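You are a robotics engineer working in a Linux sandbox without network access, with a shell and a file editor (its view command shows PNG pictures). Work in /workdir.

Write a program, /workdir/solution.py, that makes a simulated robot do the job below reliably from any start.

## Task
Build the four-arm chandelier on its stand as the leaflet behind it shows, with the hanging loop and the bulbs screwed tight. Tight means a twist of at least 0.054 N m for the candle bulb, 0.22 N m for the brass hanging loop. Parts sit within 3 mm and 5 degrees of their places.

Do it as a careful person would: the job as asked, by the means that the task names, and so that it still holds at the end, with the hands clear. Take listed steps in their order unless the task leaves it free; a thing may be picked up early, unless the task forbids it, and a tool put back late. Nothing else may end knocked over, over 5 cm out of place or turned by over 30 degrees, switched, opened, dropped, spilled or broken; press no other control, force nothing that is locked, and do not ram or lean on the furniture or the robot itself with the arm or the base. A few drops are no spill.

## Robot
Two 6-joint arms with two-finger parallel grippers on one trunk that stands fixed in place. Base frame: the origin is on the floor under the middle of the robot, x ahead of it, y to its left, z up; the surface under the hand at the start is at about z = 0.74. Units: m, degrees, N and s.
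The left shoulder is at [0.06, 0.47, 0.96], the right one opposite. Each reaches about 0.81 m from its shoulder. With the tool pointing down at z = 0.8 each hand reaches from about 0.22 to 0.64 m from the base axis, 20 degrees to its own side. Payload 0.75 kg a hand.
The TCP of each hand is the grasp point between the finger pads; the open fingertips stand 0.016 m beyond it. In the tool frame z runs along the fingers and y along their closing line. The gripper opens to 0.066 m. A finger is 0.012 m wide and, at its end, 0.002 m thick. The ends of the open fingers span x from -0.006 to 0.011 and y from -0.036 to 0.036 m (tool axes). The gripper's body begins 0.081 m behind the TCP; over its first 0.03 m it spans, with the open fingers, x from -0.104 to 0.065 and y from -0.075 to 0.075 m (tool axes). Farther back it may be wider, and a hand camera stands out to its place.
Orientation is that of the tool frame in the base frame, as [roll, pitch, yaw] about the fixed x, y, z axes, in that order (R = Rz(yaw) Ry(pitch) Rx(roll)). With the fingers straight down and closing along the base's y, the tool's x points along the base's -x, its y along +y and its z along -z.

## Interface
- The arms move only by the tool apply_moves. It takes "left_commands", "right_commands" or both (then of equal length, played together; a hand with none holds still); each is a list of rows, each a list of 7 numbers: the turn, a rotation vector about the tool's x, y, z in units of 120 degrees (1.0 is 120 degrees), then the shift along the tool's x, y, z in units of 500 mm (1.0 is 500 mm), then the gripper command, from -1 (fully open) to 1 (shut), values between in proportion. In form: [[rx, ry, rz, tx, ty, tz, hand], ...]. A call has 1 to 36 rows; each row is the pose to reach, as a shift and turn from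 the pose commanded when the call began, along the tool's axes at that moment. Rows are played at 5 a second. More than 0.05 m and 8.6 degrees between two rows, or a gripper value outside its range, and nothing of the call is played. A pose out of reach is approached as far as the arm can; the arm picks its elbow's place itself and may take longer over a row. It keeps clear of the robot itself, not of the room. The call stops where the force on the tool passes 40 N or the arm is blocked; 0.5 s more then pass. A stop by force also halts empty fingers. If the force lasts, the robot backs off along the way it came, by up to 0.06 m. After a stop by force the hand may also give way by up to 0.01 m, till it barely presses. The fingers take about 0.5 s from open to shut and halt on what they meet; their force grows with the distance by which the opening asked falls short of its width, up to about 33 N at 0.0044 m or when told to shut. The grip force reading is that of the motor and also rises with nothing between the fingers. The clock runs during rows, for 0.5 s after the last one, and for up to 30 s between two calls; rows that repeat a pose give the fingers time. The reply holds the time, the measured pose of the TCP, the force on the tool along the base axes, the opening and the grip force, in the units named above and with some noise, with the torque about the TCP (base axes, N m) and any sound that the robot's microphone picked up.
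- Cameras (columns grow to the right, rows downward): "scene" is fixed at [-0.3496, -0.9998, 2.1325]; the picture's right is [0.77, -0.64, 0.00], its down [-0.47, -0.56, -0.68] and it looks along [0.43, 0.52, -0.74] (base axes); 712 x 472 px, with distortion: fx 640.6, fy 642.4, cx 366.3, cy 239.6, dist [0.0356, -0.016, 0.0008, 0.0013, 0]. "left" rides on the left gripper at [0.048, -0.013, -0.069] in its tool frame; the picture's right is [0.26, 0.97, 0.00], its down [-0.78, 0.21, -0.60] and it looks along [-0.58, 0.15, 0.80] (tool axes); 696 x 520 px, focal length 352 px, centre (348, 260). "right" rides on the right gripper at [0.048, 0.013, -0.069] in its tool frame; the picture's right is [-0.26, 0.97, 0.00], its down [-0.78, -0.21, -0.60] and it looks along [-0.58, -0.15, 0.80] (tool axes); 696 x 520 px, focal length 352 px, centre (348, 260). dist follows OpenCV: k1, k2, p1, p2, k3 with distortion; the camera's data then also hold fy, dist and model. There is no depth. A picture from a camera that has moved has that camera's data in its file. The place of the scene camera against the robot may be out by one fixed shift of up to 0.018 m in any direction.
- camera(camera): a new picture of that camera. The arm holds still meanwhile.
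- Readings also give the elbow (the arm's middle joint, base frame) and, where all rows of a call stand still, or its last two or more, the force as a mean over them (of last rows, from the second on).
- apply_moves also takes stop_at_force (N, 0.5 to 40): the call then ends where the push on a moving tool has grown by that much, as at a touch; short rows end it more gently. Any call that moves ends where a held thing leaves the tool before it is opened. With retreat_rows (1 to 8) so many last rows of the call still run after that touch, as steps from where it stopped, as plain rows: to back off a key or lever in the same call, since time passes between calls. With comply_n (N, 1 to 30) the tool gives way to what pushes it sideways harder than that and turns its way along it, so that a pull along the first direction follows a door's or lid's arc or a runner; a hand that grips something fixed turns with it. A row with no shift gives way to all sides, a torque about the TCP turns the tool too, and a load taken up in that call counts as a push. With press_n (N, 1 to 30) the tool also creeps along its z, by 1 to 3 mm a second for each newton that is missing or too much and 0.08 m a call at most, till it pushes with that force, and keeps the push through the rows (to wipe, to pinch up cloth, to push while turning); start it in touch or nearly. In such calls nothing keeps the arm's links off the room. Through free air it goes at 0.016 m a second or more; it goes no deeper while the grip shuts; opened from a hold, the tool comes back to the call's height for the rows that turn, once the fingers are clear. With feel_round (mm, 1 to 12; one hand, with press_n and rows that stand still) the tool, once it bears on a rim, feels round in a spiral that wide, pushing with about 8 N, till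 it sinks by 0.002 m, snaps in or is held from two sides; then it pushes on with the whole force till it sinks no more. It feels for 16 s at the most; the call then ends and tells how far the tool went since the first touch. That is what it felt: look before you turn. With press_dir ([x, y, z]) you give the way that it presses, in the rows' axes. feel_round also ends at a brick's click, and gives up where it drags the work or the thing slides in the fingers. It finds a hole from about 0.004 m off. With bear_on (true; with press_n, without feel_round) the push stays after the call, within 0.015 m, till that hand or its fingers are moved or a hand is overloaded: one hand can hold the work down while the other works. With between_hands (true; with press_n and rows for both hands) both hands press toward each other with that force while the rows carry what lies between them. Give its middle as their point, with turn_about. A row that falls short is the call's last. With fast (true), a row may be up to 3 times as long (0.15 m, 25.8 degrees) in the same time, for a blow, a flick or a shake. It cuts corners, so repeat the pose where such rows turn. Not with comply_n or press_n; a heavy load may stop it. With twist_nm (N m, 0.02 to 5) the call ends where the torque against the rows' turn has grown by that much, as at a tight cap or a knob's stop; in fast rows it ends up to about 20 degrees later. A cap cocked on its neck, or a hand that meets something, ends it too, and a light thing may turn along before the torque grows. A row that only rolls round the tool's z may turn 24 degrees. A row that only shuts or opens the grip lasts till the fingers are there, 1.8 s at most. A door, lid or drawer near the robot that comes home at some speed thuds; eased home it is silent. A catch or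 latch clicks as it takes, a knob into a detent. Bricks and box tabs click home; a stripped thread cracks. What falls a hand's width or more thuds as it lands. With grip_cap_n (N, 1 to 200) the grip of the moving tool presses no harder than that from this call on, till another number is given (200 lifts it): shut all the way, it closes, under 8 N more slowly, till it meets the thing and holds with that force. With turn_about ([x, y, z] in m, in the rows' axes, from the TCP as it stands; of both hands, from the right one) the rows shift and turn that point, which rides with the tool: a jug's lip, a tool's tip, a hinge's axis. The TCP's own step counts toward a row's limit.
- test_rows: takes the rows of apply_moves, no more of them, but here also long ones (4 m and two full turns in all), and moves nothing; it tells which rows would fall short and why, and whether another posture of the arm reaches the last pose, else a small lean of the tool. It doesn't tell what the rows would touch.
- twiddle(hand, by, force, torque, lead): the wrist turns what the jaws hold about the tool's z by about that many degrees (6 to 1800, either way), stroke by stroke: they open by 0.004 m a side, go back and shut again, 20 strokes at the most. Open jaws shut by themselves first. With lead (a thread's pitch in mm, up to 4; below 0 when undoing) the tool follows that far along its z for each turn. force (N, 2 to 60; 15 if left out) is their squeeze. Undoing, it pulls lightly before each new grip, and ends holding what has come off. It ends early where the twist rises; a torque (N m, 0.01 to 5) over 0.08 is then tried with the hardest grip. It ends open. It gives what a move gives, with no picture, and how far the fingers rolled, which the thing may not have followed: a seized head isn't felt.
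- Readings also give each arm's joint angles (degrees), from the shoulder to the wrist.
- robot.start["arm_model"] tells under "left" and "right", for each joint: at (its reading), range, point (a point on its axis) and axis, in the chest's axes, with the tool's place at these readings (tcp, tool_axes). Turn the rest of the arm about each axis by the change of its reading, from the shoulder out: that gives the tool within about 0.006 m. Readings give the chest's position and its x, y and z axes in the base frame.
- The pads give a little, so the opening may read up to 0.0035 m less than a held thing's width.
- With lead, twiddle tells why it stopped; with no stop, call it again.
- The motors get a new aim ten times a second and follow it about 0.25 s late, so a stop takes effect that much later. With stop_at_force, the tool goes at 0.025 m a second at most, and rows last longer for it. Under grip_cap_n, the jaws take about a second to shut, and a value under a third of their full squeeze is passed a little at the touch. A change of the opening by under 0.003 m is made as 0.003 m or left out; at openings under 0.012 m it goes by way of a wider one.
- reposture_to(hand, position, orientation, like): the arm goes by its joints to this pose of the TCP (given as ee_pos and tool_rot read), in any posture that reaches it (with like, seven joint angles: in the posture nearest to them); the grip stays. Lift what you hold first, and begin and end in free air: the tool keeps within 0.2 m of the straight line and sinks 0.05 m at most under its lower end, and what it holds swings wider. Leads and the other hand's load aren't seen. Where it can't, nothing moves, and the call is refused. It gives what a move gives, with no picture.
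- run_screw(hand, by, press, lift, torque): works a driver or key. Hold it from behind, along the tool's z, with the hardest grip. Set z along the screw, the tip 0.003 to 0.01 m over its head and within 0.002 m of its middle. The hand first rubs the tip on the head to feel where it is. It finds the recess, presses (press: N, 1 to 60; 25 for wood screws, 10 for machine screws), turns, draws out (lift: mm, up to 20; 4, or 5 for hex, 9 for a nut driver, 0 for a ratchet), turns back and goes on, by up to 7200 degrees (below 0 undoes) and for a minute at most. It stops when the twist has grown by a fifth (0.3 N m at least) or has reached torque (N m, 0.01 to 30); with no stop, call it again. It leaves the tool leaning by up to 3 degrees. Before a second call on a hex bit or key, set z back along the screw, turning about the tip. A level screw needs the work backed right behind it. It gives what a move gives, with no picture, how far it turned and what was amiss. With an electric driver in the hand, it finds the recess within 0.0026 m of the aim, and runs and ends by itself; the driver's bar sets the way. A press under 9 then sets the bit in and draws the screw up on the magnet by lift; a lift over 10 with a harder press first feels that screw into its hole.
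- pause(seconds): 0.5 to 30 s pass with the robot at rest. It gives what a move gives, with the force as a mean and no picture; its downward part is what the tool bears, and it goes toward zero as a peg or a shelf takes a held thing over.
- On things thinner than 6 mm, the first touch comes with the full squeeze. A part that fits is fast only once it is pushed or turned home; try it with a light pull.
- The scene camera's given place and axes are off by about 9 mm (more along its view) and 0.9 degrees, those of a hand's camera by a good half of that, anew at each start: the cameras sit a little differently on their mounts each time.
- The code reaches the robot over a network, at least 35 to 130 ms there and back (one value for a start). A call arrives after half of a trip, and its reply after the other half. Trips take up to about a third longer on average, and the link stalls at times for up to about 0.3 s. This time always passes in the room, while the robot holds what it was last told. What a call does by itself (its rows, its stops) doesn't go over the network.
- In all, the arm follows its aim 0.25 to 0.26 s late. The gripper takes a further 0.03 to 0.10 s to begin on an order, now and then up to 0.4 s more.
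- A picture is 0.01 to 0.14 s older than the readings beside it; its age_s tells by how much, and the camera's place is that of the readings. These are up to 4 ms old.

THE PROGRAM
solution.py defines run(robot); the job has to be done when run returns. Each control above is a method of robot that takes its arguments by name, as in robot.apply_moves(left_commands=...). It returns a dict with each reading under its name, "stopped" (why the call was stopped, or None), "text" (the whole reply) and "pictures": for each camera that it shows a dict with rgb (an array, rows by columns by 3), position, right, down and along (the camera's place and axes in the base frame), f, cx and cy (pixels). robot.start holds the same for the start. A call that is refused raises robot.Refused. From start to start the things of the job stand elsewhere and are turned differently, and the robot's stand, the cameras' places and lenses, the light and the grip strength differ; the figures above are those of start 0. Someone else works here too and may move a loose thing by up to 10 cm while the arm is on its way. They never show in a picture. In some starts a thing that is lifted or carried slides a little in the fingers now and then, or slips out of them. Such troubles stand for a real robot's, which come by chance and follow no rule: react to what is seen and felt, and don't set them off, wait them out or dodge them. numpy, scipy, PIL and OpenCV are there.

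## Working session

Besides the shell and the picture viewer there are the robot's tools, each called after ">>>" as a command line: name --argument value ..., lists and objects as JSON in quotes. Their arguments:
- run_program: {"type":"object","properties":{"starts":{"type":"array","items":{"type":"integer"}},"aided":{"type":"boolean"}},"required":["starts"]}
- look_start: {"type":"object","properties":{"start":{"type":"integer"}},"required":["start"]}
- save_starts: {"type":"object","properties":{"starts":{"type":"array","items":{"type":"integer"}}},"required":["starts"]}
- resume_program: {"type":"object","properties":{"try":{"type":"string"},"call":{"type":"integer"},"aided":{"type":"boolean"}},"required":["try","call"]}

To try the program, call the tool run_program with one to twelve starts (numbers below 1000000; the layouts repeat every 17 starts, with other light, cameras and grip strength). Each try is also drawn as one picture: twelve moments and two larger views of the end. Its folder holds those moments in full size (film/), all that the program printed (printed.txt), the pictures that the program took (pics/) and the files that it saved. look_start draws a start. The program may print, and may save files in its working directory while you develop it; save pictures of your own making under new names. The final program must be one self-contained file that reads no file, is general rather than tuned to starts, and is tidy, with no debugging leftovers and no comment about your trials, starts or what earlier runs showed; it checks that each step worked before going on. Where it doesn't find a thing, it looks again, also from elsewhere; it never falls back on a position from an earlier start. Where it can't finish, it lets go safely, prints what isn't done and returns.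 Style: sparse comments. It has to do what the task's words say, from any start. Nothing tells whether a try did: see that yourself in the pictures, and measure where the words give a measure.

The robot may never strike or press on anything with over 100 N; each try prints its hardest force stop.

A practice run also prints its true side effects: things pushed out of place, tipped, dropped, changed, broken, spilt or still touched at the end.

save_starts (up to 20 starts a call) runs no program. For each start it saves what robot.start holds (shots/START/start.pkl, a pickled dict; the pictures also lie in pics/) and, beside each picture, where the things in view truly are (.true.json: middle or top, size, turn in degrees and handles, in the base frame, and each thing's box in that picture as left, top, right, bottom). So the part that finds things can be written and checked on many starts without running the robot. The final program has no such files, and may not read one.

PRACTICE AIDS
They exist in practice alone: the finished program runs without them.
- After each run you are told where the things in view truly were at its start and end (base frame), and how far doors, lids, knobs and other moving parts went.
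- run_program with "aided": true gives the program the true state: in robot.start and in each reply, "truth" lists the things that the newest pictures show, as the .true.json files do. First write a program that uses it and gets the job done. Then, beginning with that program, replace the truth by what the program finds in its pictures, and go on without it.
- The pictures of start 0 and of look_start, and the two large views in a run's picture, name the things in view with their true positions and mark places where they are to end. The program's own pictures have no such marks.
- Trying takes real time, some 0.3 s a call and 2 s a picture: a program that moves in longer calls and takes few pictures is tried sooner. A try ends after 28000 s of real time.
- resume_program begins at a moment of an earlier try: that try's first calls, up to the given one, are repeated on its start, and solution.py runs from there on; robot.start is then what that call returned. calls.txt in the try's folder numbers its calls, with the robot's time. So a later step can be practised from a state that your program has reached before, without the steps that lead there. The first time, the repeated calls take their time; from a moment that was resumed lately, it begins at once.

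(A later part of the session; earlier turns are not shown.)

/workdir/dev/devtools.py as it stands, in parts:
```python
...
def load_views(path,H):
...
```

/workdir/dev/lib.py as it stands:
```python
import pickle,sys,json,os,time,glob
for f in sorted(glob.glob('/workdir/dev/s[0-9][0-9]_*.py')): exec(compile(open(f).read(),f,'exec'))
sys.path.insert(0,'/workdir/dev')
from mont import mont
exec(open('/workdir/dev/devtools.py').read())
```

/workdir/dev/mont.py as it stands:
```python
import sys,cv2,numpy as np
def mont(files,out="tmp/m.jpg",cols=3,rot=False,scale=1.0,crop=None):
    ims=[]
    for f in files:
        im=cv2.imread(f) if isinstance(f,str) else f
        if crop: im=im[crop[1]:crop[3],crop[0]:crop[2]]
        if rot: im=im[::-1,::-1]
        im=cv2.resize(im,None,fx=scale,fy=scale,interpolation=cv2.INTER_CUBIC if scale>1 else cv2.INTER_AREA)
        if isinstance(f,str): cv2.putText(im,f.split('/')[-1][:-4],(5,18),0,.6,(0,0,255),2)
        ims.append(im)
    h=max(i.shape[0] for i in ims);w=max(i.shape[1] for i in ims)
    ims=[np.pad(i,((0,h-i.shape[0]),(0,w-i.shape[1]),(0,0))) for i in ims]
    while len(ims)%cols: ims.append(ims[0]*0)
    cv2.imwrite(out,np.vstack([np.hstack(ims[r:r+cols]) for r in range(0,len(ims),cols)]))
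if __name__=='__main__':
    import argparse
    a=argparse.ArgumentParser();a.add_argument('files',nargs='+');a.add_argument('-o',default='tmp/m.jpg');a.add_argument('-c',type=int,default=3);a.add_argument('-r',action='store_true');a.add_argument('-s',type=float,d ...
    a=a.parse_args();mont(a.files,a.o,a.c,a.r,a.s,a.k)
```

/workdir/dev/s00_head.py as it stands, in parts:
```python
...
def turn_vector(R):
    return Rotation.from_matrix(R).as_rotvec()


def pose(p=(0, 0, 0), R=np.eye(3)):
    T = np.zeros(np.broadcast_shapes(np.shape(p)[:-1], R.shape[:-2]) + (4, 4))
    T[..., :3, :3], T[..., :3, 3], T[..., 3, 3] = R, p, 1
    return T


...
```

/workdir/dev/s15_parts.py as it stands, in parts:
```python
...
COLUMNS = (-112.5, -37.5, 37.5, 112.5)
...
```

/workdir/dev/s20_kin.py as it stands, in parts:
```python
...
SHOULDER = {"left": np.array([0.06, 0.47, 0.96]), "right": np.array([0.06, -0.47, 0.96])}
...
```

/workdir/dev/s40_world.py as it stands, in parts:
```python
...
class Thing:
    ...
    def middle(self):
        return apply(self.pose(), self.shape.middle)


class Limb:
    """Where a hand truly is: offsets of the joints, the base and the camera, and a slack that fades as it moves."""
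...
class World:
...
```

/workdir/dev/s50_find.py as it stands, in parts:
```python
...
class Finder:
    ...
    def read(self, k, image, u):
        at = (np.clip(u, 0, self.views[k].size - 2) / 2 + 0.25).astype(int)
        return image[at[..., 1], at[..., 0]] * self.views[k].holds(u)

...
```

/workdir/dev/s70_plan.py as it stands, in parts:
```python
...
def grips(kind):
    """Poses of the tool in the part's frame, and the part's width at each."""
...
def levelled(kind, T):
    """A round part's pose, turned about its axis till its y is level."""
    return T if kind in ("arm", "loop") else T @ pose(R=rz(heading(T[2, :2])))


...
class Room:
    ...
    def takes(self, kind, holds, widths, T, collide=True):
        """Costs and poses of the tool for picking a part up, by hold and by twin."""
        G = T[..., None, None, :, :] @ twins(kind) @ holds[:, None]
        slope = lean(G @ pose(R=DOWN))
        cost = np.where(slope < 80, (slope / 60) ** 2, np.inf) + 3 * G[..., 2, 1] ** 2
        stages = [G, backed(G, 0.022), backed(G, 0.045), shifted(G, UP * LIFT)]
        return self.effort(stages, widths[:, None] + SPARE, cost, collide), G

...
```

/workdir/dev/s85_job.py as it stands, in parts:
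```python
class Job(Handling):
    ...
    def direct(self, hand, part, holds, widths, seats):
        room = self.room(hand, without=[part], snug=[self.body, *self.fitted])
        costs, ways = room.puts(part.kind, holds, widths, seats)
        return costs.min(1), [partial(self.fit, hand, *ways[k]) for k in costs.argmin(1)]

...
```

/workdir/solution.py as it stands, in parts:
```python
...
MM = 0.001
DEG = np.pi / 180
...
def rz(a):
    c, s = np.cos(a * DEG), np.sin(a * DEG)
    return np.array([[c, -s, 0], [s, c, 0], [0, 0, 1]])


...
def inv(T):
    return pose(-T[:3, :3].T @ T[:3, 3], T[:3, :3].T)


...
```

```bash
            if min(gaps.values(), default=1) < 0.1:
                self.set_aside(min(gaps, key=gaps.get))
            for part in parts:
                part.lose()
            raise Trouble(f"no {kind} can be picked up")

    def count(self, kind):
        return sum(part.kind == kind for part in self.fitted)

    def build(self):
        self.survey()
        self.seek(list(COUNTS))
        if not self.persist(self.bring_body, lambda: self.stretch(self.sockets()).max() < 2.5, 6):
            return
        self.make_room()
        for kind in SEATS:
            for count in range(COUNTS[kind]):
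                if not self.persist(partial(self.mount, kind), lambda: self.count(kind) > count, 14):
                    return

    def finish(self):
        for hand in sorted(self.hands, key=lambda hand: hand.load is None):
            for step in (self.set_down, self.let_go, self.park):
                try:
                    if hand.load or step == self.park:
                        step(hand)
                except Trouble as trouble:
                    print(f"While clearing away: {trouble}.")
        left = [f"{COUNTS[kind] - self.count(kind)} x {kind}" for kind in SEATS if self.count(kind) < COUNTS[kind]]
        print("Not fitted: " + ", ".join(left) + "." if left else "The chandelier is built.")


def run(robot):
    job = Job(robot)
    try:
        job.build()
    except (Trouble, robot.Refused) as trouble:
        print(f"Giving up: {trouble}.")
    job.finish()
E
python - <<'E'
p='/workdir/dev/s60_hand.py';s=open(p).read()
s=s.replace('''    def jaws(self, width''','''    def roll(self, angle, step=23.0, **options):
        """Turns the last joint alone."""
        count, command = int(abs(angle) / step) + 1, self.command
        before = self.q[5]
        done = self.play([command @ pose(R=rz(angle * (k + 1) / count)) for k in range(count)], **options)
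        if not done and "now the measured one" not in self.text:
            self.command = command @ pose(R=rz(MIRROR[self.side] * (self.q[5] - before)))
        return done

    def jaws(self, width''')
s=s.replace('''        self.width = reply[self.side + "_width"]
''','''        self.width, self.text = reply[self.side + "_width"], reply["text"]
''')
open(p,'w').write(s)
p='/workdir/dev/s00_head.py';s=open(p).read()
s=s.replace("from itertools import product\n","from itertools import islice, product, zip_longest\n")
open(p,'w').write(s)
E
cat > dev/fake.py <<'E'
"""kinematic fake: planner test"""
exec(open('/workdir/dev/lib.py').read())
import traceback
def fm(w):
    if isinstance(w,np.ndarray): return str((w/U6).round(1) if w.shape==(6,) else w.round(3))
    return f'{w:.3f}' if isinstance(w,float) else str(w)
class Fake:
    class Refused(Exception): pass
    def __init__(s):
        s.T={'left':upright('left',np.array([.34,.08,1.0])),'right':upright('right',np.array([.32,-.27,1.1]))};s.w={'left':OPEN,'right':OPEN};s.t=0;s.n=0;s.start=s.reply();s.grip={'left':0,'right':0};s.turned=0;s.mingap=1
    def reply(s,stopped=None,tw=0):
        r={'stopped':stopped,'text':'','t':s.t}
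        for k,T in s.T.items():
            r[k+'_ee_pos']=T[:3,3];r[k+'_tool_rot']=Rotation.from_matrix(T[:3,:3]).as_euler('xyz',degrees=True);r[k+'_width']=s.w[k];r[k+'_wrist_torque']=T[:3,2]*tw
        return r
    def reposture_to(s,hand,position,orientation,like): s.t+=.8;return s.reply()
    def apply_moves(s,**kw):
        side='left' if 'left_commands' in kw else 'right';rows=np.array(kw[side+'_commands']);T0=s.T[side];s.t+=len(rows)*.2+.6;s.n+=1
        for r in rows:
            s.T[side]=T0@pose(r[3:6]*.5,turn(r[:3]*120*DEG));q=inverse(side,s.T[side])
            if norm(forward(side,q)[:3,3]-s.T[side][:3,3])>1e-4 or (q<JOINTS[0]-6).any() or (q>JOINTS[1]+5).any(): print('   !! range',side,q.round(1))
        s.w[side]=max((1-rows[-1,6])/2*OPEN,s.grip[side]-.0015)
        if 'twist_nm' in kw:
            s.turned+=len(rows)*(20 if len(rows)<18 else 10)
            if s.turned>900: s.turned=0;s.tw=True
        tw=.5*getattr(s,'tw',0)
        if rows[-1,6]<.9: s.tw=False
        return s.reply(tw=tw)
class FakeJob(Job):
    def __init__(s,robot,L):
        super().__init__(robot);s.L=L;s.robot=robot;s.looks=0
        for h in s.hands: h.lead*=0;h.command=robot.T[h.side]
    def survey(s,jitter=0):
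        if s.tray.known: return
        s.tray.put(s.L['tray'],spread(1,1));s.world.leaflet=s.L['leaflet']
        for k,T in s.L['parts']:
            if k=='pan' and lean(T)>150 and not os.environ.get('FLIP'): T=pose((*T[:2,3],TRAY))
            t=next(p for p in s.world.parts if p.kind==k and not p.known);Finder.stand(s,t,T)
        for t in s.world.parts:
            if not t.known: t.put(pose((.33,.02,TRAY)),spread(1,1))
        s.robot.t+=45
    def seek(s,kinds):
        for p in s.world.parts:
            if not p.known:
                p.known=True;s.robot.t+=9
                if p is s.body: p.value=p.value@pose(R=rz(s.rng.uniform(0,90)))
    def look(s,hand): s.looks+=1;return {t:1. for t in s.world.things()}
    def grasp(s,hand,part,G,width):
        s.robot.grip[hand.side]=width;super().grasp(hand,part,G,width)
    def put(s,hand,place,twin,drop):
        if not place.final: note('   SPOT',hand.load.kind,place.pose()[:3,3]);s.relays+=1
        P=place.pose()@twin@inv(hand.load.value);note('   put slope',lean(P@pose(R=DOWN)),'drop',drop,'q',hand.joints_for(P).round().tolist())
        return super().put(hand,place,twin,drop)
    def travel(s,hand,T):
        if not hand.partner.load and T is not s.home[hand]: s.park(hand.partner)
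        room=s.room(hand,partner=True);p=room.route(hand.joints_for(T));g=room.gap(*hand.balls(np.vstack([hand.q,p]),max(hand.width,hand.asked),hand.load))
        if g.min()<.003: note('   tight route',g[0],g.min(),g[-1])
        if len(p)>30: note('   long route',len(p))
        if not hand.exact: hand.anchor()
        hand.follow(p)
    relays=0
def note(*w):
    if w[0] in QUIET: return
    print(f'[{R.t:4.0f} {time.process_time()-t0:5.1f}]',*map(fm,w))
QUIET=('watch','shut','grasp','probe','down','rests','stroke','  step')
for n in sys.argv[1:]:
    print('=== layout',n);t0=time.process_time()
    R=Fake();J=FakeJob(R,pickle.load(open(f'/workdir/tmp/lay{n}.pkl','rb')))
    try: J.build()
    except Exception: traceback.print_exc(file=sys.stdout)
    J.finish();print('SUMMARY',n,'fitted',len(J.fitted),'sim',round(R.t),'calls',R.n,'looks',J.looks,'relays',J.relays,'cpu',round(time.process_time()-t0))
E
export OMP_NUM_THREADS=1 OPENBLAS_NUM_THREADS=1; timeout 500 python dev/fake.py 0 2>&1 | cut -c1-170 | head -150
```

```text
=== layout 0
[  45   0.2] berth [ 0.353 -0.168  0.752] from [ 0.363 -0.017  0.752] cost 2.277
[  45   0.5] plan bead right cost 0.161 take 0.000 grip 6 put
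[  57   0.7] deliver bead right 0.164 put
[  57   0.7]    SPOT bead [ 0.576 -0.26   0.752]
[  57   0.7]    put slope 0.000 drop 0 q [22.0, 55.0, 56.0, -0.0, 69.0, 7.0]
[  64   0.9] plan pan right cost 0.267 take 0.000 grip 4 put
[  71   1.0] deliver pan right 0.270 put
[  71   1.0]    SPOT pan [ 0.502 -0.489  0.74 ]
[  71   1.0]    put slope 0.000 drop 0 q [-2.0, 37.0, 97.0, 0.0, 47.0, -2.0]
[  80   1.2] plan pan right cost 0.390 take 0.062 grip 5 put
[  88   1.3] deliver pan right 0.330 put
[  88   1.3]    SPOT pan [ 0.434 -0.557  0.74 ]
[  88   1.3]    put slope 15.000 drop 0 q [-11.0, 37.0, 98.0, -3.0, 60.0, -9.0]
[  98   1.4] drag 0.062 right 15.000
[ 125   1.4] room pan 0.562 0.007
[ 125   1.6] plan pan right cost 0.529 take 0.062 grip 5 put
[ 132   1.7] deliver pan right 0.469 put
[ 132   1.7]    SPOT pan [ 0.345 -0.489  0.74 ]
[ 132   1.7]    put slope 15.000 drop 0 q [-6.0, 25.0, 123.0, 3.0, 47.0, 7.0]
[ 142   1.8] room sleeve 0.201 0.025
[ 142   1.8] room bulb 0.083 0.025
[ 142   1.8] room bulb 0.000 0.025
[ 142   1.8] room bead 0.000 0.025
[ 142   1.8] room pan 1.089 0.025
[ 142   1.8] plan arm left cost 0.430 take 0.099 grip 59 fit
[ 155   1.9] deliver arm left 0.330 fit
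[ 155   1.9]    put slope 15.000 drop 0 q [67.0, 52.0, 43.0, 13.0, 77.0, 122.0]
[ 155   1.9]    long route 35
[ 171   1.9] plan arm left cost 1.770 take 0.542 grip 21 fit
[ 179   1.9] deliver arm left 1.228 fit
[ 179   1.9]    put slope 30.000 drop 0 q [61.0, 47.0, 57.0, -18.0, 51.0, -144.0]
[ 179   2.0]    long route 33
[ 194   2.1] plan arm left cost 2.965 take 0.965 grip 101 meet
[ 194   2.1]    long route 44
[ 209   2.1] deliver arm left 2.000 meet
[ 209   2.2] meet 0.277 [0.38  0.014 0.816] 1.242
[ 212   2.3] plan arm right cost 0.000 take 0.000 grip 19 fit
[ 226   2.3] deliver arm right 0.000 fit
[ 226   2.3]    put slope 0.000 drop 0 q [31.0, 27.0, 87.0, -0.0, 67.0, -26.0]
[ 239   2.5] plan arm left cost 3.043 take 0.990 grip 80 meet
[ 251   2.5] deliver arm left 2.053 meet
[ 251   2.6] meet 0.295 [0.384 0.006 0.808] 1.139
[ 255   2.6] plan arm right cost 0.053 take 0.000 grip 19 fit
[ 269   2.7] deliver arm right 0.053 fit
[ 269   2.7]    put slope 0.000 drop 0 q [41.0, 1.0, 126.0, 0.0, 54.0, 73.0]
[ 280   2.8] plan plate right cost 0.694 take 0.250 grip 1 fit
[ 289   2.8] deliver plate right 0.444 fit
[ 289   2.8]    put slope 30.000 drop 0 q [33.0, 17.0, 113.0, 41.0, 46.0, -98.0]
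[ 304   2.9] plan baluster left cost 1.696 take 0.562 grip 8 fit
[ 316   2.9] deliver baluster left 1.134 fit
[ 316   2.9]    put slope 45.000 drop 0 q [62.0, 53.0, 52.0, 20.0, 33.0, -28.0]
[ 332   3.0] plan bead right cost 0.000 take 0.000 grip 6 fit
[ 344   3.0] deliver bead right 0.000 fit
[ 344   3.0]    put slope 0.000 drop 0 q [46.0, 17.0, 94.0, -0.0, 69.0, -13.0]
[ 357   3.3] plan loop left cost 3.292 take 0.062 grip 3 put
[ 368   3.4] deliver loop left 3.231 put
[ 368   3.4]    SPOT loop [0.352 0.034 0.752]
[ 368   3.4]    put slope 15.000 drop 0 q [52.0, 52.0, 59.0, 12.0, 79.0, -132.0]
[ 376   3.4] plan loop right cost 0.007 take 0.007 grip 4 fit
[ 390   3.5] deliver loop right 0.000 fit
[ 390   3.5]    put slope 0.000 drop 0 q [46.0, 13.0, 87.0, -0.0, 79.0, -116.0]
[ 446   3.6] plan pan right cost 0.749 take 0.305 grip 2 fit
[ 457   3.6] deliver pan right 0.444 fit
[ 457   3.6]    put slope 30.000 drop 0 q [38.0, 44.0, 63.0, 31.0, 78.0, -103.0]
[ 470   3.8] plan pan right cost 0.179 take 0.068 grip 5 fit
[ 479   3.8] deliver pan right 0.111 fit
[ 479   3.8]    put slope 15.000 drop 0 q [26.0, 35.0, 76.0, 10.0, 81.0, 40.0]
[ 492   3.9] plan pan right cost 0.000 take 0.000 grip 4 fit
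[ 499   3.9] deliver pan right 0.000 fit
[ 499   3.9]    put slope 0.000 drop 0 q [63.0, 19.0, 101.0, -0.0, 60.0, -101.0]
[ 515   4.0] plan pan right cost 0.058 take 0.000 grip 4 fit
[ 525   4.1] deliver pan right 0.058 fit
[ 525   4.1]    put slope 0.000 drop 0 q [41.0, 2.0, 126.0, -0.0, 52.0, -3.0]
[ 538   4.2] plan sleeve right cost 0.813 take 0.369 grip 8 fit
[ 548   4.2] deliver sleeve right 0.444 fit
[ 548   4.2]    put slope 30.000 drop 0 q [59.0, 49.0, 51.0, -29.0, 90.0, -70.0]
[ 548   4.3]    long route 35
[ 564   4.3] plan sleeve right cost 0.000 take 0.000 grip 6 fit
[ 574   4.4] deliver sleeve right 0.000 fit
[ 574   4.4]    put slope 0.000 drop 0 q [31.0, 26.0, 87.0, 0.0, 68.0, 70.0]
[ 586   4.5] plan sleeve right cost 0.000 take 0.000 grip 6 fit
[ 594   4.5] deliver sleeve right 0.000 fit
[ 594   4.5]    put slope 0.000 drop 0 q [63.0, 17.0, 100.0, 0.0, 63.0, -115.0]
[ 609   4.6] plan sleeve right cost 0.028 take 0.000 grip 6 fit
[ 618   4.7] deliver sleeve right 0.028 fit
[ 618   4.7]    put slope 0.000 drop 0 q [41.0, -0.0, 124.0, 0.0, 56.0, -6.0]
[ 632   4.7] plan bulb right cost 0.548 take 0.548 grip 7 fit
[ 639   4.8] deliver bulb right 0.000 fit
[ 639   4.8]    put slope 0.000 drop 0 q [48.0, 40.0, 51.0, 0.0, 88.0, -114.0]
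[ 697   4.9] plan bulb right cost 0.000 take 0.000 grip 7 fit
[ 706   4.9] deliver bulb right 0.000 fit
[ 706   4.9]    put slope 0.000 drop 0 q [31.0, 22.0, 82.0, 0.0, 76.0, -116.0]
[ 763   5.0] plan bulb right cost 0.000 take 0.000 grip 7 fit
[ 773   5.1] deliver bulb right 0.000 fit
[ 773   5.1]    put slope 0.000 drop 0 q [62.0, 14.0, 95.0, 0.0, 72.0, -115.0]
[ 830   5.2] plan bulb right cost 0.000 take 0.000 grip 7 fit
[ 840   5.3] deliver bulb right 0.000 fit
[ 840   5.3]    put slope 0.000 drop 0 q [41.0, -6.0, 120.0, 0.0, 66.0, -121.0]
The chandelier is built.
SUMMARY 0 fitted 20 sim 903 calls 372 looks 127 relays 5 cpu 5
```

```bash
cd /workdir; export OMP_NUM_THREADS=1 OPENBLAS_NUM_THREADS=1; timeout 550 python dev/fake.py 1 2 3 4 5 6 7 9 13 14 15 > tmp/o1.txt 2>&1; grep -E "===|SUMMARY|Trying|!!|tight route|Error|File|berth|drag|Not fitted" tmp/o1.txt | cut -c1-150 | uniq | head -120; grep -E "plan" tmp/o1.txt | awk '{for(i=1;i<=NF;i++) if($i=="cost" && $(i+1)>4.2) print}' | head -40
```

```text
=== layout 1
[  45   0.2] berth [ 0.364 -0.182  0.752] from [ 0.5   -0.101  0.752] cost 1.810
[  86   0.8] drag 0.062 right 15.000
Trying again: no arm can be picked up.
Not fitted: 1 x arm, 1 x plate, 1 x baluster, 1 x bead, 1 x loop, 4 x pan, 4 x sleeve, 4 x bulb.
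SUMMARY 1 fitted 3 sim 266 calls 66 looks 27 relays 2 cpu 2
=== layout 2
[  45   0.1] berth [ 0.429 -0.229  0.752] from [ 0.589 -0.067  0.752] cost 6.599
[  66   0.4] drag 0.366 right 30.000
Trying again: no arm can be picked up.
Not fitted: 1 x arm, 1 x plate, 1 x baluster, 1 x bead, 1 x loop, 4 x pan, 4 x sleeve, 4 x bulb.
SUMMARY 2 fitted 3 sim 269 calls 67 looks 26 relays 1 cpu 2
=== layout 3
[  45   0.1] berth [ 0.355 -0.17   0.752] from [ 0.491 -0.054  0.752] cost 2.200
[  81   0.7] drag 0.062 right 15.000
Trying again: no sleeve can be picked up.
SUMMARY 3 fitted 20 sim 893 calls 364 looks 123 relays 4 cpu 5
=== layout 4
[  45   0.1] berth [ 0.36  -0.181  0.752] from [ 0.495 -0.055  0.752] cost 2.227
[ 105   1.1] drag 0.062 right 15.000
Trying again: no sleeve can be picked up.
Not fitted: 1 x sleeve, 4 x bulb.
SUMMARY 4 fitted 15 sim 688 calls 260 looks 103 relays 5 cpu 5
=== layout 5
[  45   0.1] berth [ 0.354 -0.166  0.752] from [ 0.486 -0.067  0.752] cost 2.693
[ 102   1.1] drag 0.062 right 15.000
SUMMARY 5 fitted 20 sim 889 calls 370 looks 127 relays 5 cpu 6
=== layout 6
[  45   0.1] berth [ 0.353 -0.171  0.752] from [ 0.475 -0.079  0.752] cost 2.123
[  91   0.7] drag 0.062 right 15.000
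SUMMARY 6 fitted 20 sim 888 calls 365 looks 123 relays 4 cpu 5
=== layout 7
[  45   0.1] berth [ 0.356 -0.176  0.752] from [ 0.491 -0.06   0.752] cost 2.275
[ 114   1.6] drag 0.062 right 15.000
Trying again: the bulb cannot be moved out of the way.
Trying again: no sleeve can be picked up.
Trying again: the bulb cannot be moved out of the way.
Trying again: no sleeve can be picked up.
Trying again: the bulb cannot be moved out of the way.
Trying again: no sleeve can be picked up.
Trying again: the bulb cannot be moved out of the way.
Trying again: no sleeve can be picked up.
Trying again: the bulb cannot be moved out of the way.
Trying again: no sleeve can be picked up.
Trying again: the bulb cannot be moved out of the way.
Trying again: no sleeve can be picked up.
Trying again: the bulb cannot be moved out of the way.
Trying again: no sleeve can be picked up.
Not fitted: 1 x sleeve, 4 x bulb.
SUMMARY 7 fitted 15 sim 687 calls 258 looks 102 relays 5 cpu 28
=== layout 9
[  45   0.1] berth [ 0.427 -0.217  0.752] from [ 0.593 -0.042  0.752] cost 16.375
[  85   0.9] drag 0.563 right 45.000
[ 114   1.0] berth [ 0.427 -0.217  0.752] from [ 0.427 -0.217  0.752] cost 11.368
[ 114   1.1] drag 0.062 right 15.000
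[ 135   1.2] berth [ 0.427 -0.217  0.752] from [ 0.427 -0.217  0.752] cost 15.325
[ 135   1.3] drag 0.062 right 15.000
[ 508   5.0]    tight route 0.025 0.003 0.003
SUMMARY 9 fitted 20 sim 990 calls 406 looks 137 relays 6 cpu 8
=== layout 13
[  45   0.1] berth [ 0.358 -0.175  0.752] from [ 0.493 -0.048  0.752] cost 1.944
[  84   0.8] drag 0.062 right 15.000
Trying again: no sleeve can be picked up.
Not fitted: 1 x sleeve, 4 x bulb.
SUMMARY 13 fitted 15 sim 725 calls 304 looks 125 relays 10 cpu 8
=== layout 14
[  45   0.1] berth [ 0.357 -0.172  0.752] from [ 0.491 -0.049  0.752] cost 1.750
[  82   0.8] drag 0.062 right 15.000
Trying again: no sleeve can be picked up.
Not fitted: 1 x sleeve, 4 x bulb.
SUMMARY 14 fitted 15 sim 745 calls 312 looks 129 relays 11 cpu 9
=== layout 15
[  45   0.1] berth [ 0.36  -0.177  0.752] from [ 0.502 -0.017  0.752] cost 2.546
[  83   0.9] drag 0.250 right 30.000
Trying again: no sleeve can be picked up.
SUMMARY 15 fitted 20 sim 913 calls 374 looks 127 relays 5 cpu 6
[ 159   1.2] plan arm left cost 5.463 take 0.860 grip 125 meet
[ 591   5.1] plan sleeve right cost 7.260 take 2.341 grip 12 fit
[ 561   4.3] plan sleeve right cost 4.655 take 1.878 grip 1 fit
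[ 587   4.5] plan sleeve right cost 4.711 take 1.878 grip 1 fit
[ 282   3.0] plan arm left cost 5.493 take 0.947 grip 99 meet
[ 419   4.6] plan loop left cost 4.511 take 0.506 grip 18 put
```

```bash
cd /workdir; export OMP_NUM_THREADS=1 OPENBLAS_NUM_THREADS=1; python - <<'E'
p='dev/fake.py';s=open(p).read()
s=s.replace("    relays=0\n",'''    relays=0
    def fetch(s,parts,seats,hands=None):
        ok=super().fetch(parts,seats,hands)
        if not ok and os.environ.get('WHY'):
            for part in parts:
                holds,widths=grips(part.kind);print('WHY',part.kind,part.middle().round(3),'axis',part.pose()[:3,2].round(2),'x',part.pose()[:3,0].round(2))
                for hand in s.hands:
                    room=s.room(hand,snug=[part]);T=levelled(part.kind,part.pose())
                    a=room.takes(part.kind,holds,widths,T,False)[0].min(1);b=room.takes(part.kind,holds,widths,T)[0].min(1)
                    c=s.room(hand,without=s.world.parts,snug=[]).takes(part.kind,holds,widths,T)[0].min(1)
                    print(' ',hand.side,'ik',{k:round(float(v),1) for k,v in enumerate(a) if np.isfinite(v)},'\\n   bare',{k:round(float(v),1) for k,v in enumerate(c) if np.isfinite(v)},'\\n   all',{k:round(float(v),1) for k,v in enumerate(b) if np.isfinite(v)})
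                    if seats and hand is s.right: print('   direct',{k:round(float(v),1) for k,v in enumerate(s.direct(hand,part,holds,widths,seats)[0]) if np.isfinite(v)})
            raise RuntimeError
        return ok
''')
open(p,'w').write(s)
E
WHY=1 timeout 550 python dev/fake.py 1 2 3 4 7 13 14 15 2>&1 | grep -A7 -E "^WHY|===" | grep -v -E "^\[|^--|Trace|File|^    " | cut -c1-420
```

```text
=== layout 1
WHY arm [0.491 0.196 0.793] axis [-0.01 -0.01  1.  ] x [0.12 0.99 0.01]
  left ik {18: 1.0, 19: 0.8, 20: 0.4, 21: 1.1, 22: 1.5, 23: 1.8, 24: 2.6, 30: 0.3, 31: 0.1, 32: 0.0, 33: 0.1, 34: 0.3, 35: 0.6, 36: 1.0, 37: 1.7, 44: 0.1, 45: 0.0, 46: 0.1, 54: 2.5, 55: 1.5, 56: 1.0, 57: 0.1, 58: 0.0, 59: 0.1, 66: 2.0, 67: 1.1, 68: 0.6, 69: 0.3, 70: 0.1, 71: 0.0, 72: 0.1, 73: 0.2, 83: 0.1, 84: 0.0, 85: 0.1, 86: 0.2, 87: 0.5, 88: 1.0, 89: 1.5, 92: 1.6, 93: 1.0, 94: 0.5, 95: 0.2, 96: 0.1, 97: 0.0, 98: 
   bare {18: 1.0, 19: 0.8, 20: 0.4, 21: 1.1, 22: 1.5, 23: 1.8, 30: 0.3, 31: 0.1, 32: 0.0, 33: 0.1, 34: 0.3, 35: 0.6, 36: 1.0, 44: 0.1, 45: 0.0, 46: 0.1, 54: 2.5, 55: 1.5, 56: 1.0, 57: 0.1, 58: 0.0, 59: 0.1, 66: 2.0, 67: 1.1, 68: 0.6, 69: 0.3, 70: 0.1, 71: 0.0, 72: 0.1, 73: 0.2, 83: 0.1, 84: 0.0, 85: 0.1, 86: 0.2, 87: 0.5, 88: 1.0, 94: 0.5, 95: 0.2, 96: 0.1, 97: 0.0, 98: 0.1, 108: 0.4, 109: 0.1, 110: 0.0, 111: 0.1, 11
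   all {18: 1.0, 19: 0.8, 20: 0.4, 21: 1.1, 22: 1.5, 23: 1.8, 30: 0.3, 31: 0.1, 32: 0.0, 33: 0.1, 34: 0.3, 35: 0.6, 36: 1.0, 44: 0.1, 45: 0.0, 46: 0.1, 54: 2.5, 55: 1.5, 56: 1.0, 57: 0.1, 58: 0.0, 59: 0.1, 66: 2.0, 67: 1.1, 68: 0.6, 69: 0.3, 70: 0.1, 71: 0.0, 72: 0.1, 73: 0.2, 83: 0.1, 84: 0.0, 85: 0.1, 86: 0.2, 97: 0.0, 98: 0.1, 108: 0.4, 109: 0.1, 110: 0.0, 111: 0.1, 112: 0.2, 113: 0.5, 122: 0.1, 123: 0.0, 124: 0.1
  right ik {} 
   bare {} 
   all {}
   direct {3: 2.9, 4: 1.5, 5: 0.8, 6: 0.6, 7: 0.9, 8: 1.6, 9: 2.9, 16: 2.6, 17: 1.3, 18: 0.4, 19: 0.1, 20: 0.3, 21: 1.0, 22: 2.2, 31: 1.2, 32: 0.5, 33: 0.7, 34: 1.5, 35: 2.7, 42: 2.9, 43: 1.6, 44: 0.9, 45: 0.6, 46: 0.8, 47: 1.5, 48: 2.8, 55: 2.4, 56: 1.0, 57: 0.3, 58: 0.1, 59: 0.4, 60: 1.3, 61: 2.6, 68: 3.5, 69: 2.1, 70: 1.1, 71: 0.6, 72: 1.2}
=== layout 2
WHY arm [0.659 0.254 0.792] axis [-0.01  0.    1.  ] x [ 0.02 -1.    0.  ]
  left ik {4: 0.3, 14: 2.5, 15: 1.4, 16: 0.9, 17: 0.3, 28: 1.3, 29: 0.7, 60: 0.4, 61: 1.0, 62: 1.4, 63: 2.1, 73: 1.4, 74: 0.7, 75: 1.4, 139: 2.6} 
   bare {4: 0.3, 14: 2.5, 15: 1.4, 16: 0.9, 17: 0.3, 28: 1.3, 29: 0.7, 60: 0.4, 61: 1.0, 62: 1.4, 73: 1.4, 74: 0.7, 75: 1.4} 
   all {4: 0.3, 14: 2.5, 15: 1.4, 16: 0.9, 17: 0.3, 28: 1.7, 29: 0.7, 60: 0.4, 61: 1.0, 62: 1.4, 73: 1.4, 74: 0.9}
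  right ik {} 
   bare {} 
   all {}
   direct {4: 1.9, 5: 0.8, 6: 0.5, 7: 0.8, 16: 2.3, 17: 1.0, 18: 0.2, 19: 0.0, 20: 0.2, 29: 2.7, 30: 1.5, 31: 0.7, 32: 0.5, 33: 0.7, 34: 1.5, 35: 3.0, 57: 0.5, 58: 0.1, 59: 0.3, 60: 1.0, 61: 2.3, 68: 2.9, 69: 1.5, 70: 0.8, 71: 0.5, 72: 0.8, 73: 1.5, 74: 2.8}
=== layout 3
WHY sleeve [ 0.298 -0.317  0.772] axis [0. 0. 1.] x [ 1.   -0.07  0.  ]
  left ik {} 
   bare {} 
   all {}
  right ik {2: 1.9, 3: 1.1, 4: 0.6, 5: 0.3, 6: 0.6, 7: 0.1, 8: 0.2, 9: 0.6, 10: 1.0, 11: 1.6} 
   bare {3: 1.1, 4: 0.6, 5: 0.3, 6: 0.6, 7: 0.1, 8: 0.2, 9: 0.6, 10: 1.0} 
   all {}
   direct {0: 4.8, 1: 3.2, 2: 2.0, 3: 1.0, 4: 0.4, 5: 0.1, 6: 0.0, 7: 0.1, 8: 0.4, 9: 1.0, 10: 1.8, 11: 2.9, 12: 4.1}
=== layout 4
WHY sleeve [ 0.456 -0.313  0.772] axis [0. 0. 1.] x [1.   0.05 0.  ]
  left ik {} 
   bare {} 
   all {}
  right ik {1: 1.7, 2: 1.1, 3: 0.6, 4: 0.2, 5: 0.1, 6: 0.0, 7: 0.1, 8: 0.2, 9: 0.6, 10: 1.0, 11: 1.6} 
   bare {3: 0.6, 4: 0.2, 5: 0.1, 6: 0.0, 7: 0.1, 8: 0.2, 9: 0.6, 10: 1.0} 
   all {}
   direct {0: 4.3, 1: 2.8, 2: 1.8, 3: 1.0, 4: 0.4, 5: 0.1, 6: 0.0, 7: 0.1, 8: 0.4, 9: 1.0, 10: 1.8, 11: 2.8, 12: 4.0}
WHY sleeve [ 0.29  -0.474  0.753] axis [ 0.23  0.97 -0.01] x [-0.97  0.23  0.02]
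  left ik {} 
   bare {} 
   all {}
  right ik {0: 0.8, 1: 0.6, 2: 0.6, 3: 0.8, 4: 1.0, 5: 1.6, 7: 2.4, 8: 1.6, 9: 1.0, 10: 0.7, 11: 0.7, 12: 0.8} 
   bare {2: 0.9, 10: 1.5} 
   all {}
   direct {0: 4.3, 1: 2.8, 2: 1.8, 3: 1.0, 4: 0.4, 5: 0.1, 6: 0.0, 7: 0.1, 8: 0.4, 9: 1.0, 10: 1.8, 11: 2.8, 12: 4.0}
=== layout 7
WHY sleeve [ 0.433 -0.481  0.753] axis [ 0.01 -1.   -0.01] x [ 0.99  0.01 -0.1 ]
  left ik {} 
   bare {} 
   all {}
  right ik {0: 0.0, 1: 0.1, 2: 0.2, 3: 0.5, 4: 1.0, 5: 1.5, 7: 1.8, 8: 1.2, 9: 0.7, 10: 0.2, 11: 0.1, 12: 0.0} 
   bare {0: 0.0, 1: 0.1, 2: 0.2, 3: 0.5, 9: 0.8, 10: 0.2, 11: 0.1, 12: 0.0} 
   all {}
   direct {0: 4.9, 1: 3.3, 2: 2.0, 3: 1.0, 4: 0.4, 5: 0.1, 6: 0.0, 7: 0.1, 8: 0.4, 9: 1.0, 10: 1.8, 11: 2.8, 12: 4.2}
=== layout 13
WHY sleeve [ 0.627 -0.361  0.751] axis [1.   0.06 0.01] x [-0.06  1.    0.02]
  left ik {} 
   bare {} 
   all {}
  right ik {0: 0.5, 1: 0.9, 2: 0.9, 3: 1.6, 4: 2.1, 5: 4.3, 7: 4.2, 8: 2.4, 9: 1.6, 10: 0.8, 11: 0.1, 12: 0.0} 
   bare {0: 0.5, 11: 0.1, 12: 0.0} 
   all {}
   direct {0: 4.9, 1: 3.3, 2: 2.0, 3: 1.0, 4: 0.4, 5: 0.1, 6: 0.0, 7: 0.1, 8: 0.4, 9: 1.0, 10: 1.8, 11: 3.0, 12: 4.2}
=== layout 14
WHY sleeve [ 0.634 -0.367  0.751] axis [ 1.   -0.01  0.01] x [ 0.01  0.99 -0.15]
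  left ik {} 
   bare {} 
   all {}
  right ik {0: 0.7, 1: 0.8, 2: 0.7, 3: 1.5, 4: 2.0, 5: 3.4, 7: 3.4, 8: 2.1, 9: 1.5, 10: 0.7, 11: 0.1, 12: 0.1} 
   bare {11: 0.1, 12: 0.1} 
   all {}
   direct {0: 4.9, 1: 3.3, 2: 2.0, 3: 1.0, 4: 0.4, 5: 0.1, 6: 0.0, 7: 0.1, 8: 0.4, 9: 1.0, 10: 1.8, 11: 3.0, 12: 4.2}
=== layout 15
WHY sleeve [ 0.292 -0.308  0.772] axis [0. 0. 1.] x [ 1.   -0.02  0.  ]
  left ik {} 
   bare {} 
   all {}
  right ik {2: 1.9, 3: 1.1, 4: 0.6, 5: 0.3, 6: 0.6, 7: 0.1, 8: 0.2, 9: 0.6, 10: 1.0, 11: 1.6} 
   bare {2: 1.9, 3: 1.1, 4: 0.6, 5: 0.3, 6: 0.6, 7: 0.1, 8: 0.2, 9: 0.6, 10: 1.0} 
   all {}
   direct {0: 4.9, 1: 3.3, 2: 2.0, 3: 1.0, 4: 0.4, 5: 0.1, 6: 0.0, 7: 0.1, 8: 0.4, 9: 1.0, 10: 1.8, 11: 3.0, 12: 4.2}
```

```bash
cd /workdir; export OMP_NUM_THREADS=1 OPENBLAS_NUM_THREADS=1; cat > tmp/h1.py <<'E'
exec(open('dev/lib.py').read())
A=[]
for n in (0,1,2,3,4,5,6,7,9,13,14,15):
    L=pickle.load(open(f'tmp/lay{n}.pkl','rb'))
    for k,T in L['parts']:
        if k=='arm':
            M=inv(L['tray'])@T;p=M[:3,3]/MM;c=min(COLUMNS,key=lambda c:abs(c-p[0]))
            if abs(p[0]-c)<4 and abs(p[1]-360)<6: A.append([p[0]-c,p[1],p[2],*(turn_vector(rz(90)@M[:3,:3])/DEG)])
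A=np.array(A);print(len(A),np.median(A,0),A.std(0))
E
python tmp/h1.py; ls runs/021_start7/ runs/021_start7/pics | head -40
```

```text
41 [ -1.334 360.616   0.326  -0.738   0.452   0.262] [1.182 0.496 1.363 0.784 0.523 0.494]
runs/021_start7/:
calls.txt
film
film.png
log.pkl
pics
printed.txt
solution.py

runs/021_start7/pics:
000_left.json
000_left.png
000_right.json
000_right.png
000_scene.json
000_scene.png
006_left.json
006_left.png
008_left.json
008_left.png
011_left.json
011_left.png
013_left.json
013_left.png
016_left.json
016_left.png
019_left.json
019_left.png
022_right.json
022_right.png
025_right.json
025_right.png
027_right.json
027_right.png
030_right.json
030_right.png
032_right.json
032_right.png
035_right.json
035_right.png
```

```bash
cd /workdir; export OMP_NUM_THREADS=1 OPENBLAS_NUM_THREADS=1; cat > tmp/h2.py <<'E'
exec(open('dev/lib.py').read())
W=World();H={s:Limb(W.belief,s) for s in SHOULDER}
V,st=load_views('runs/021_start7/log.pkl',H)
ims=[cv2.resize(v.rgb[::-1,::-1,::-1],None,fx=1.4,fy=1.4,interpolation=cv2.INTER_CUBIC) for v in (V[5],V[7])]
cv2.imwrite('tmp/m.jpg',np.hstack(ims))
E
python tmp/h2.py
```

```text
(no output)
```

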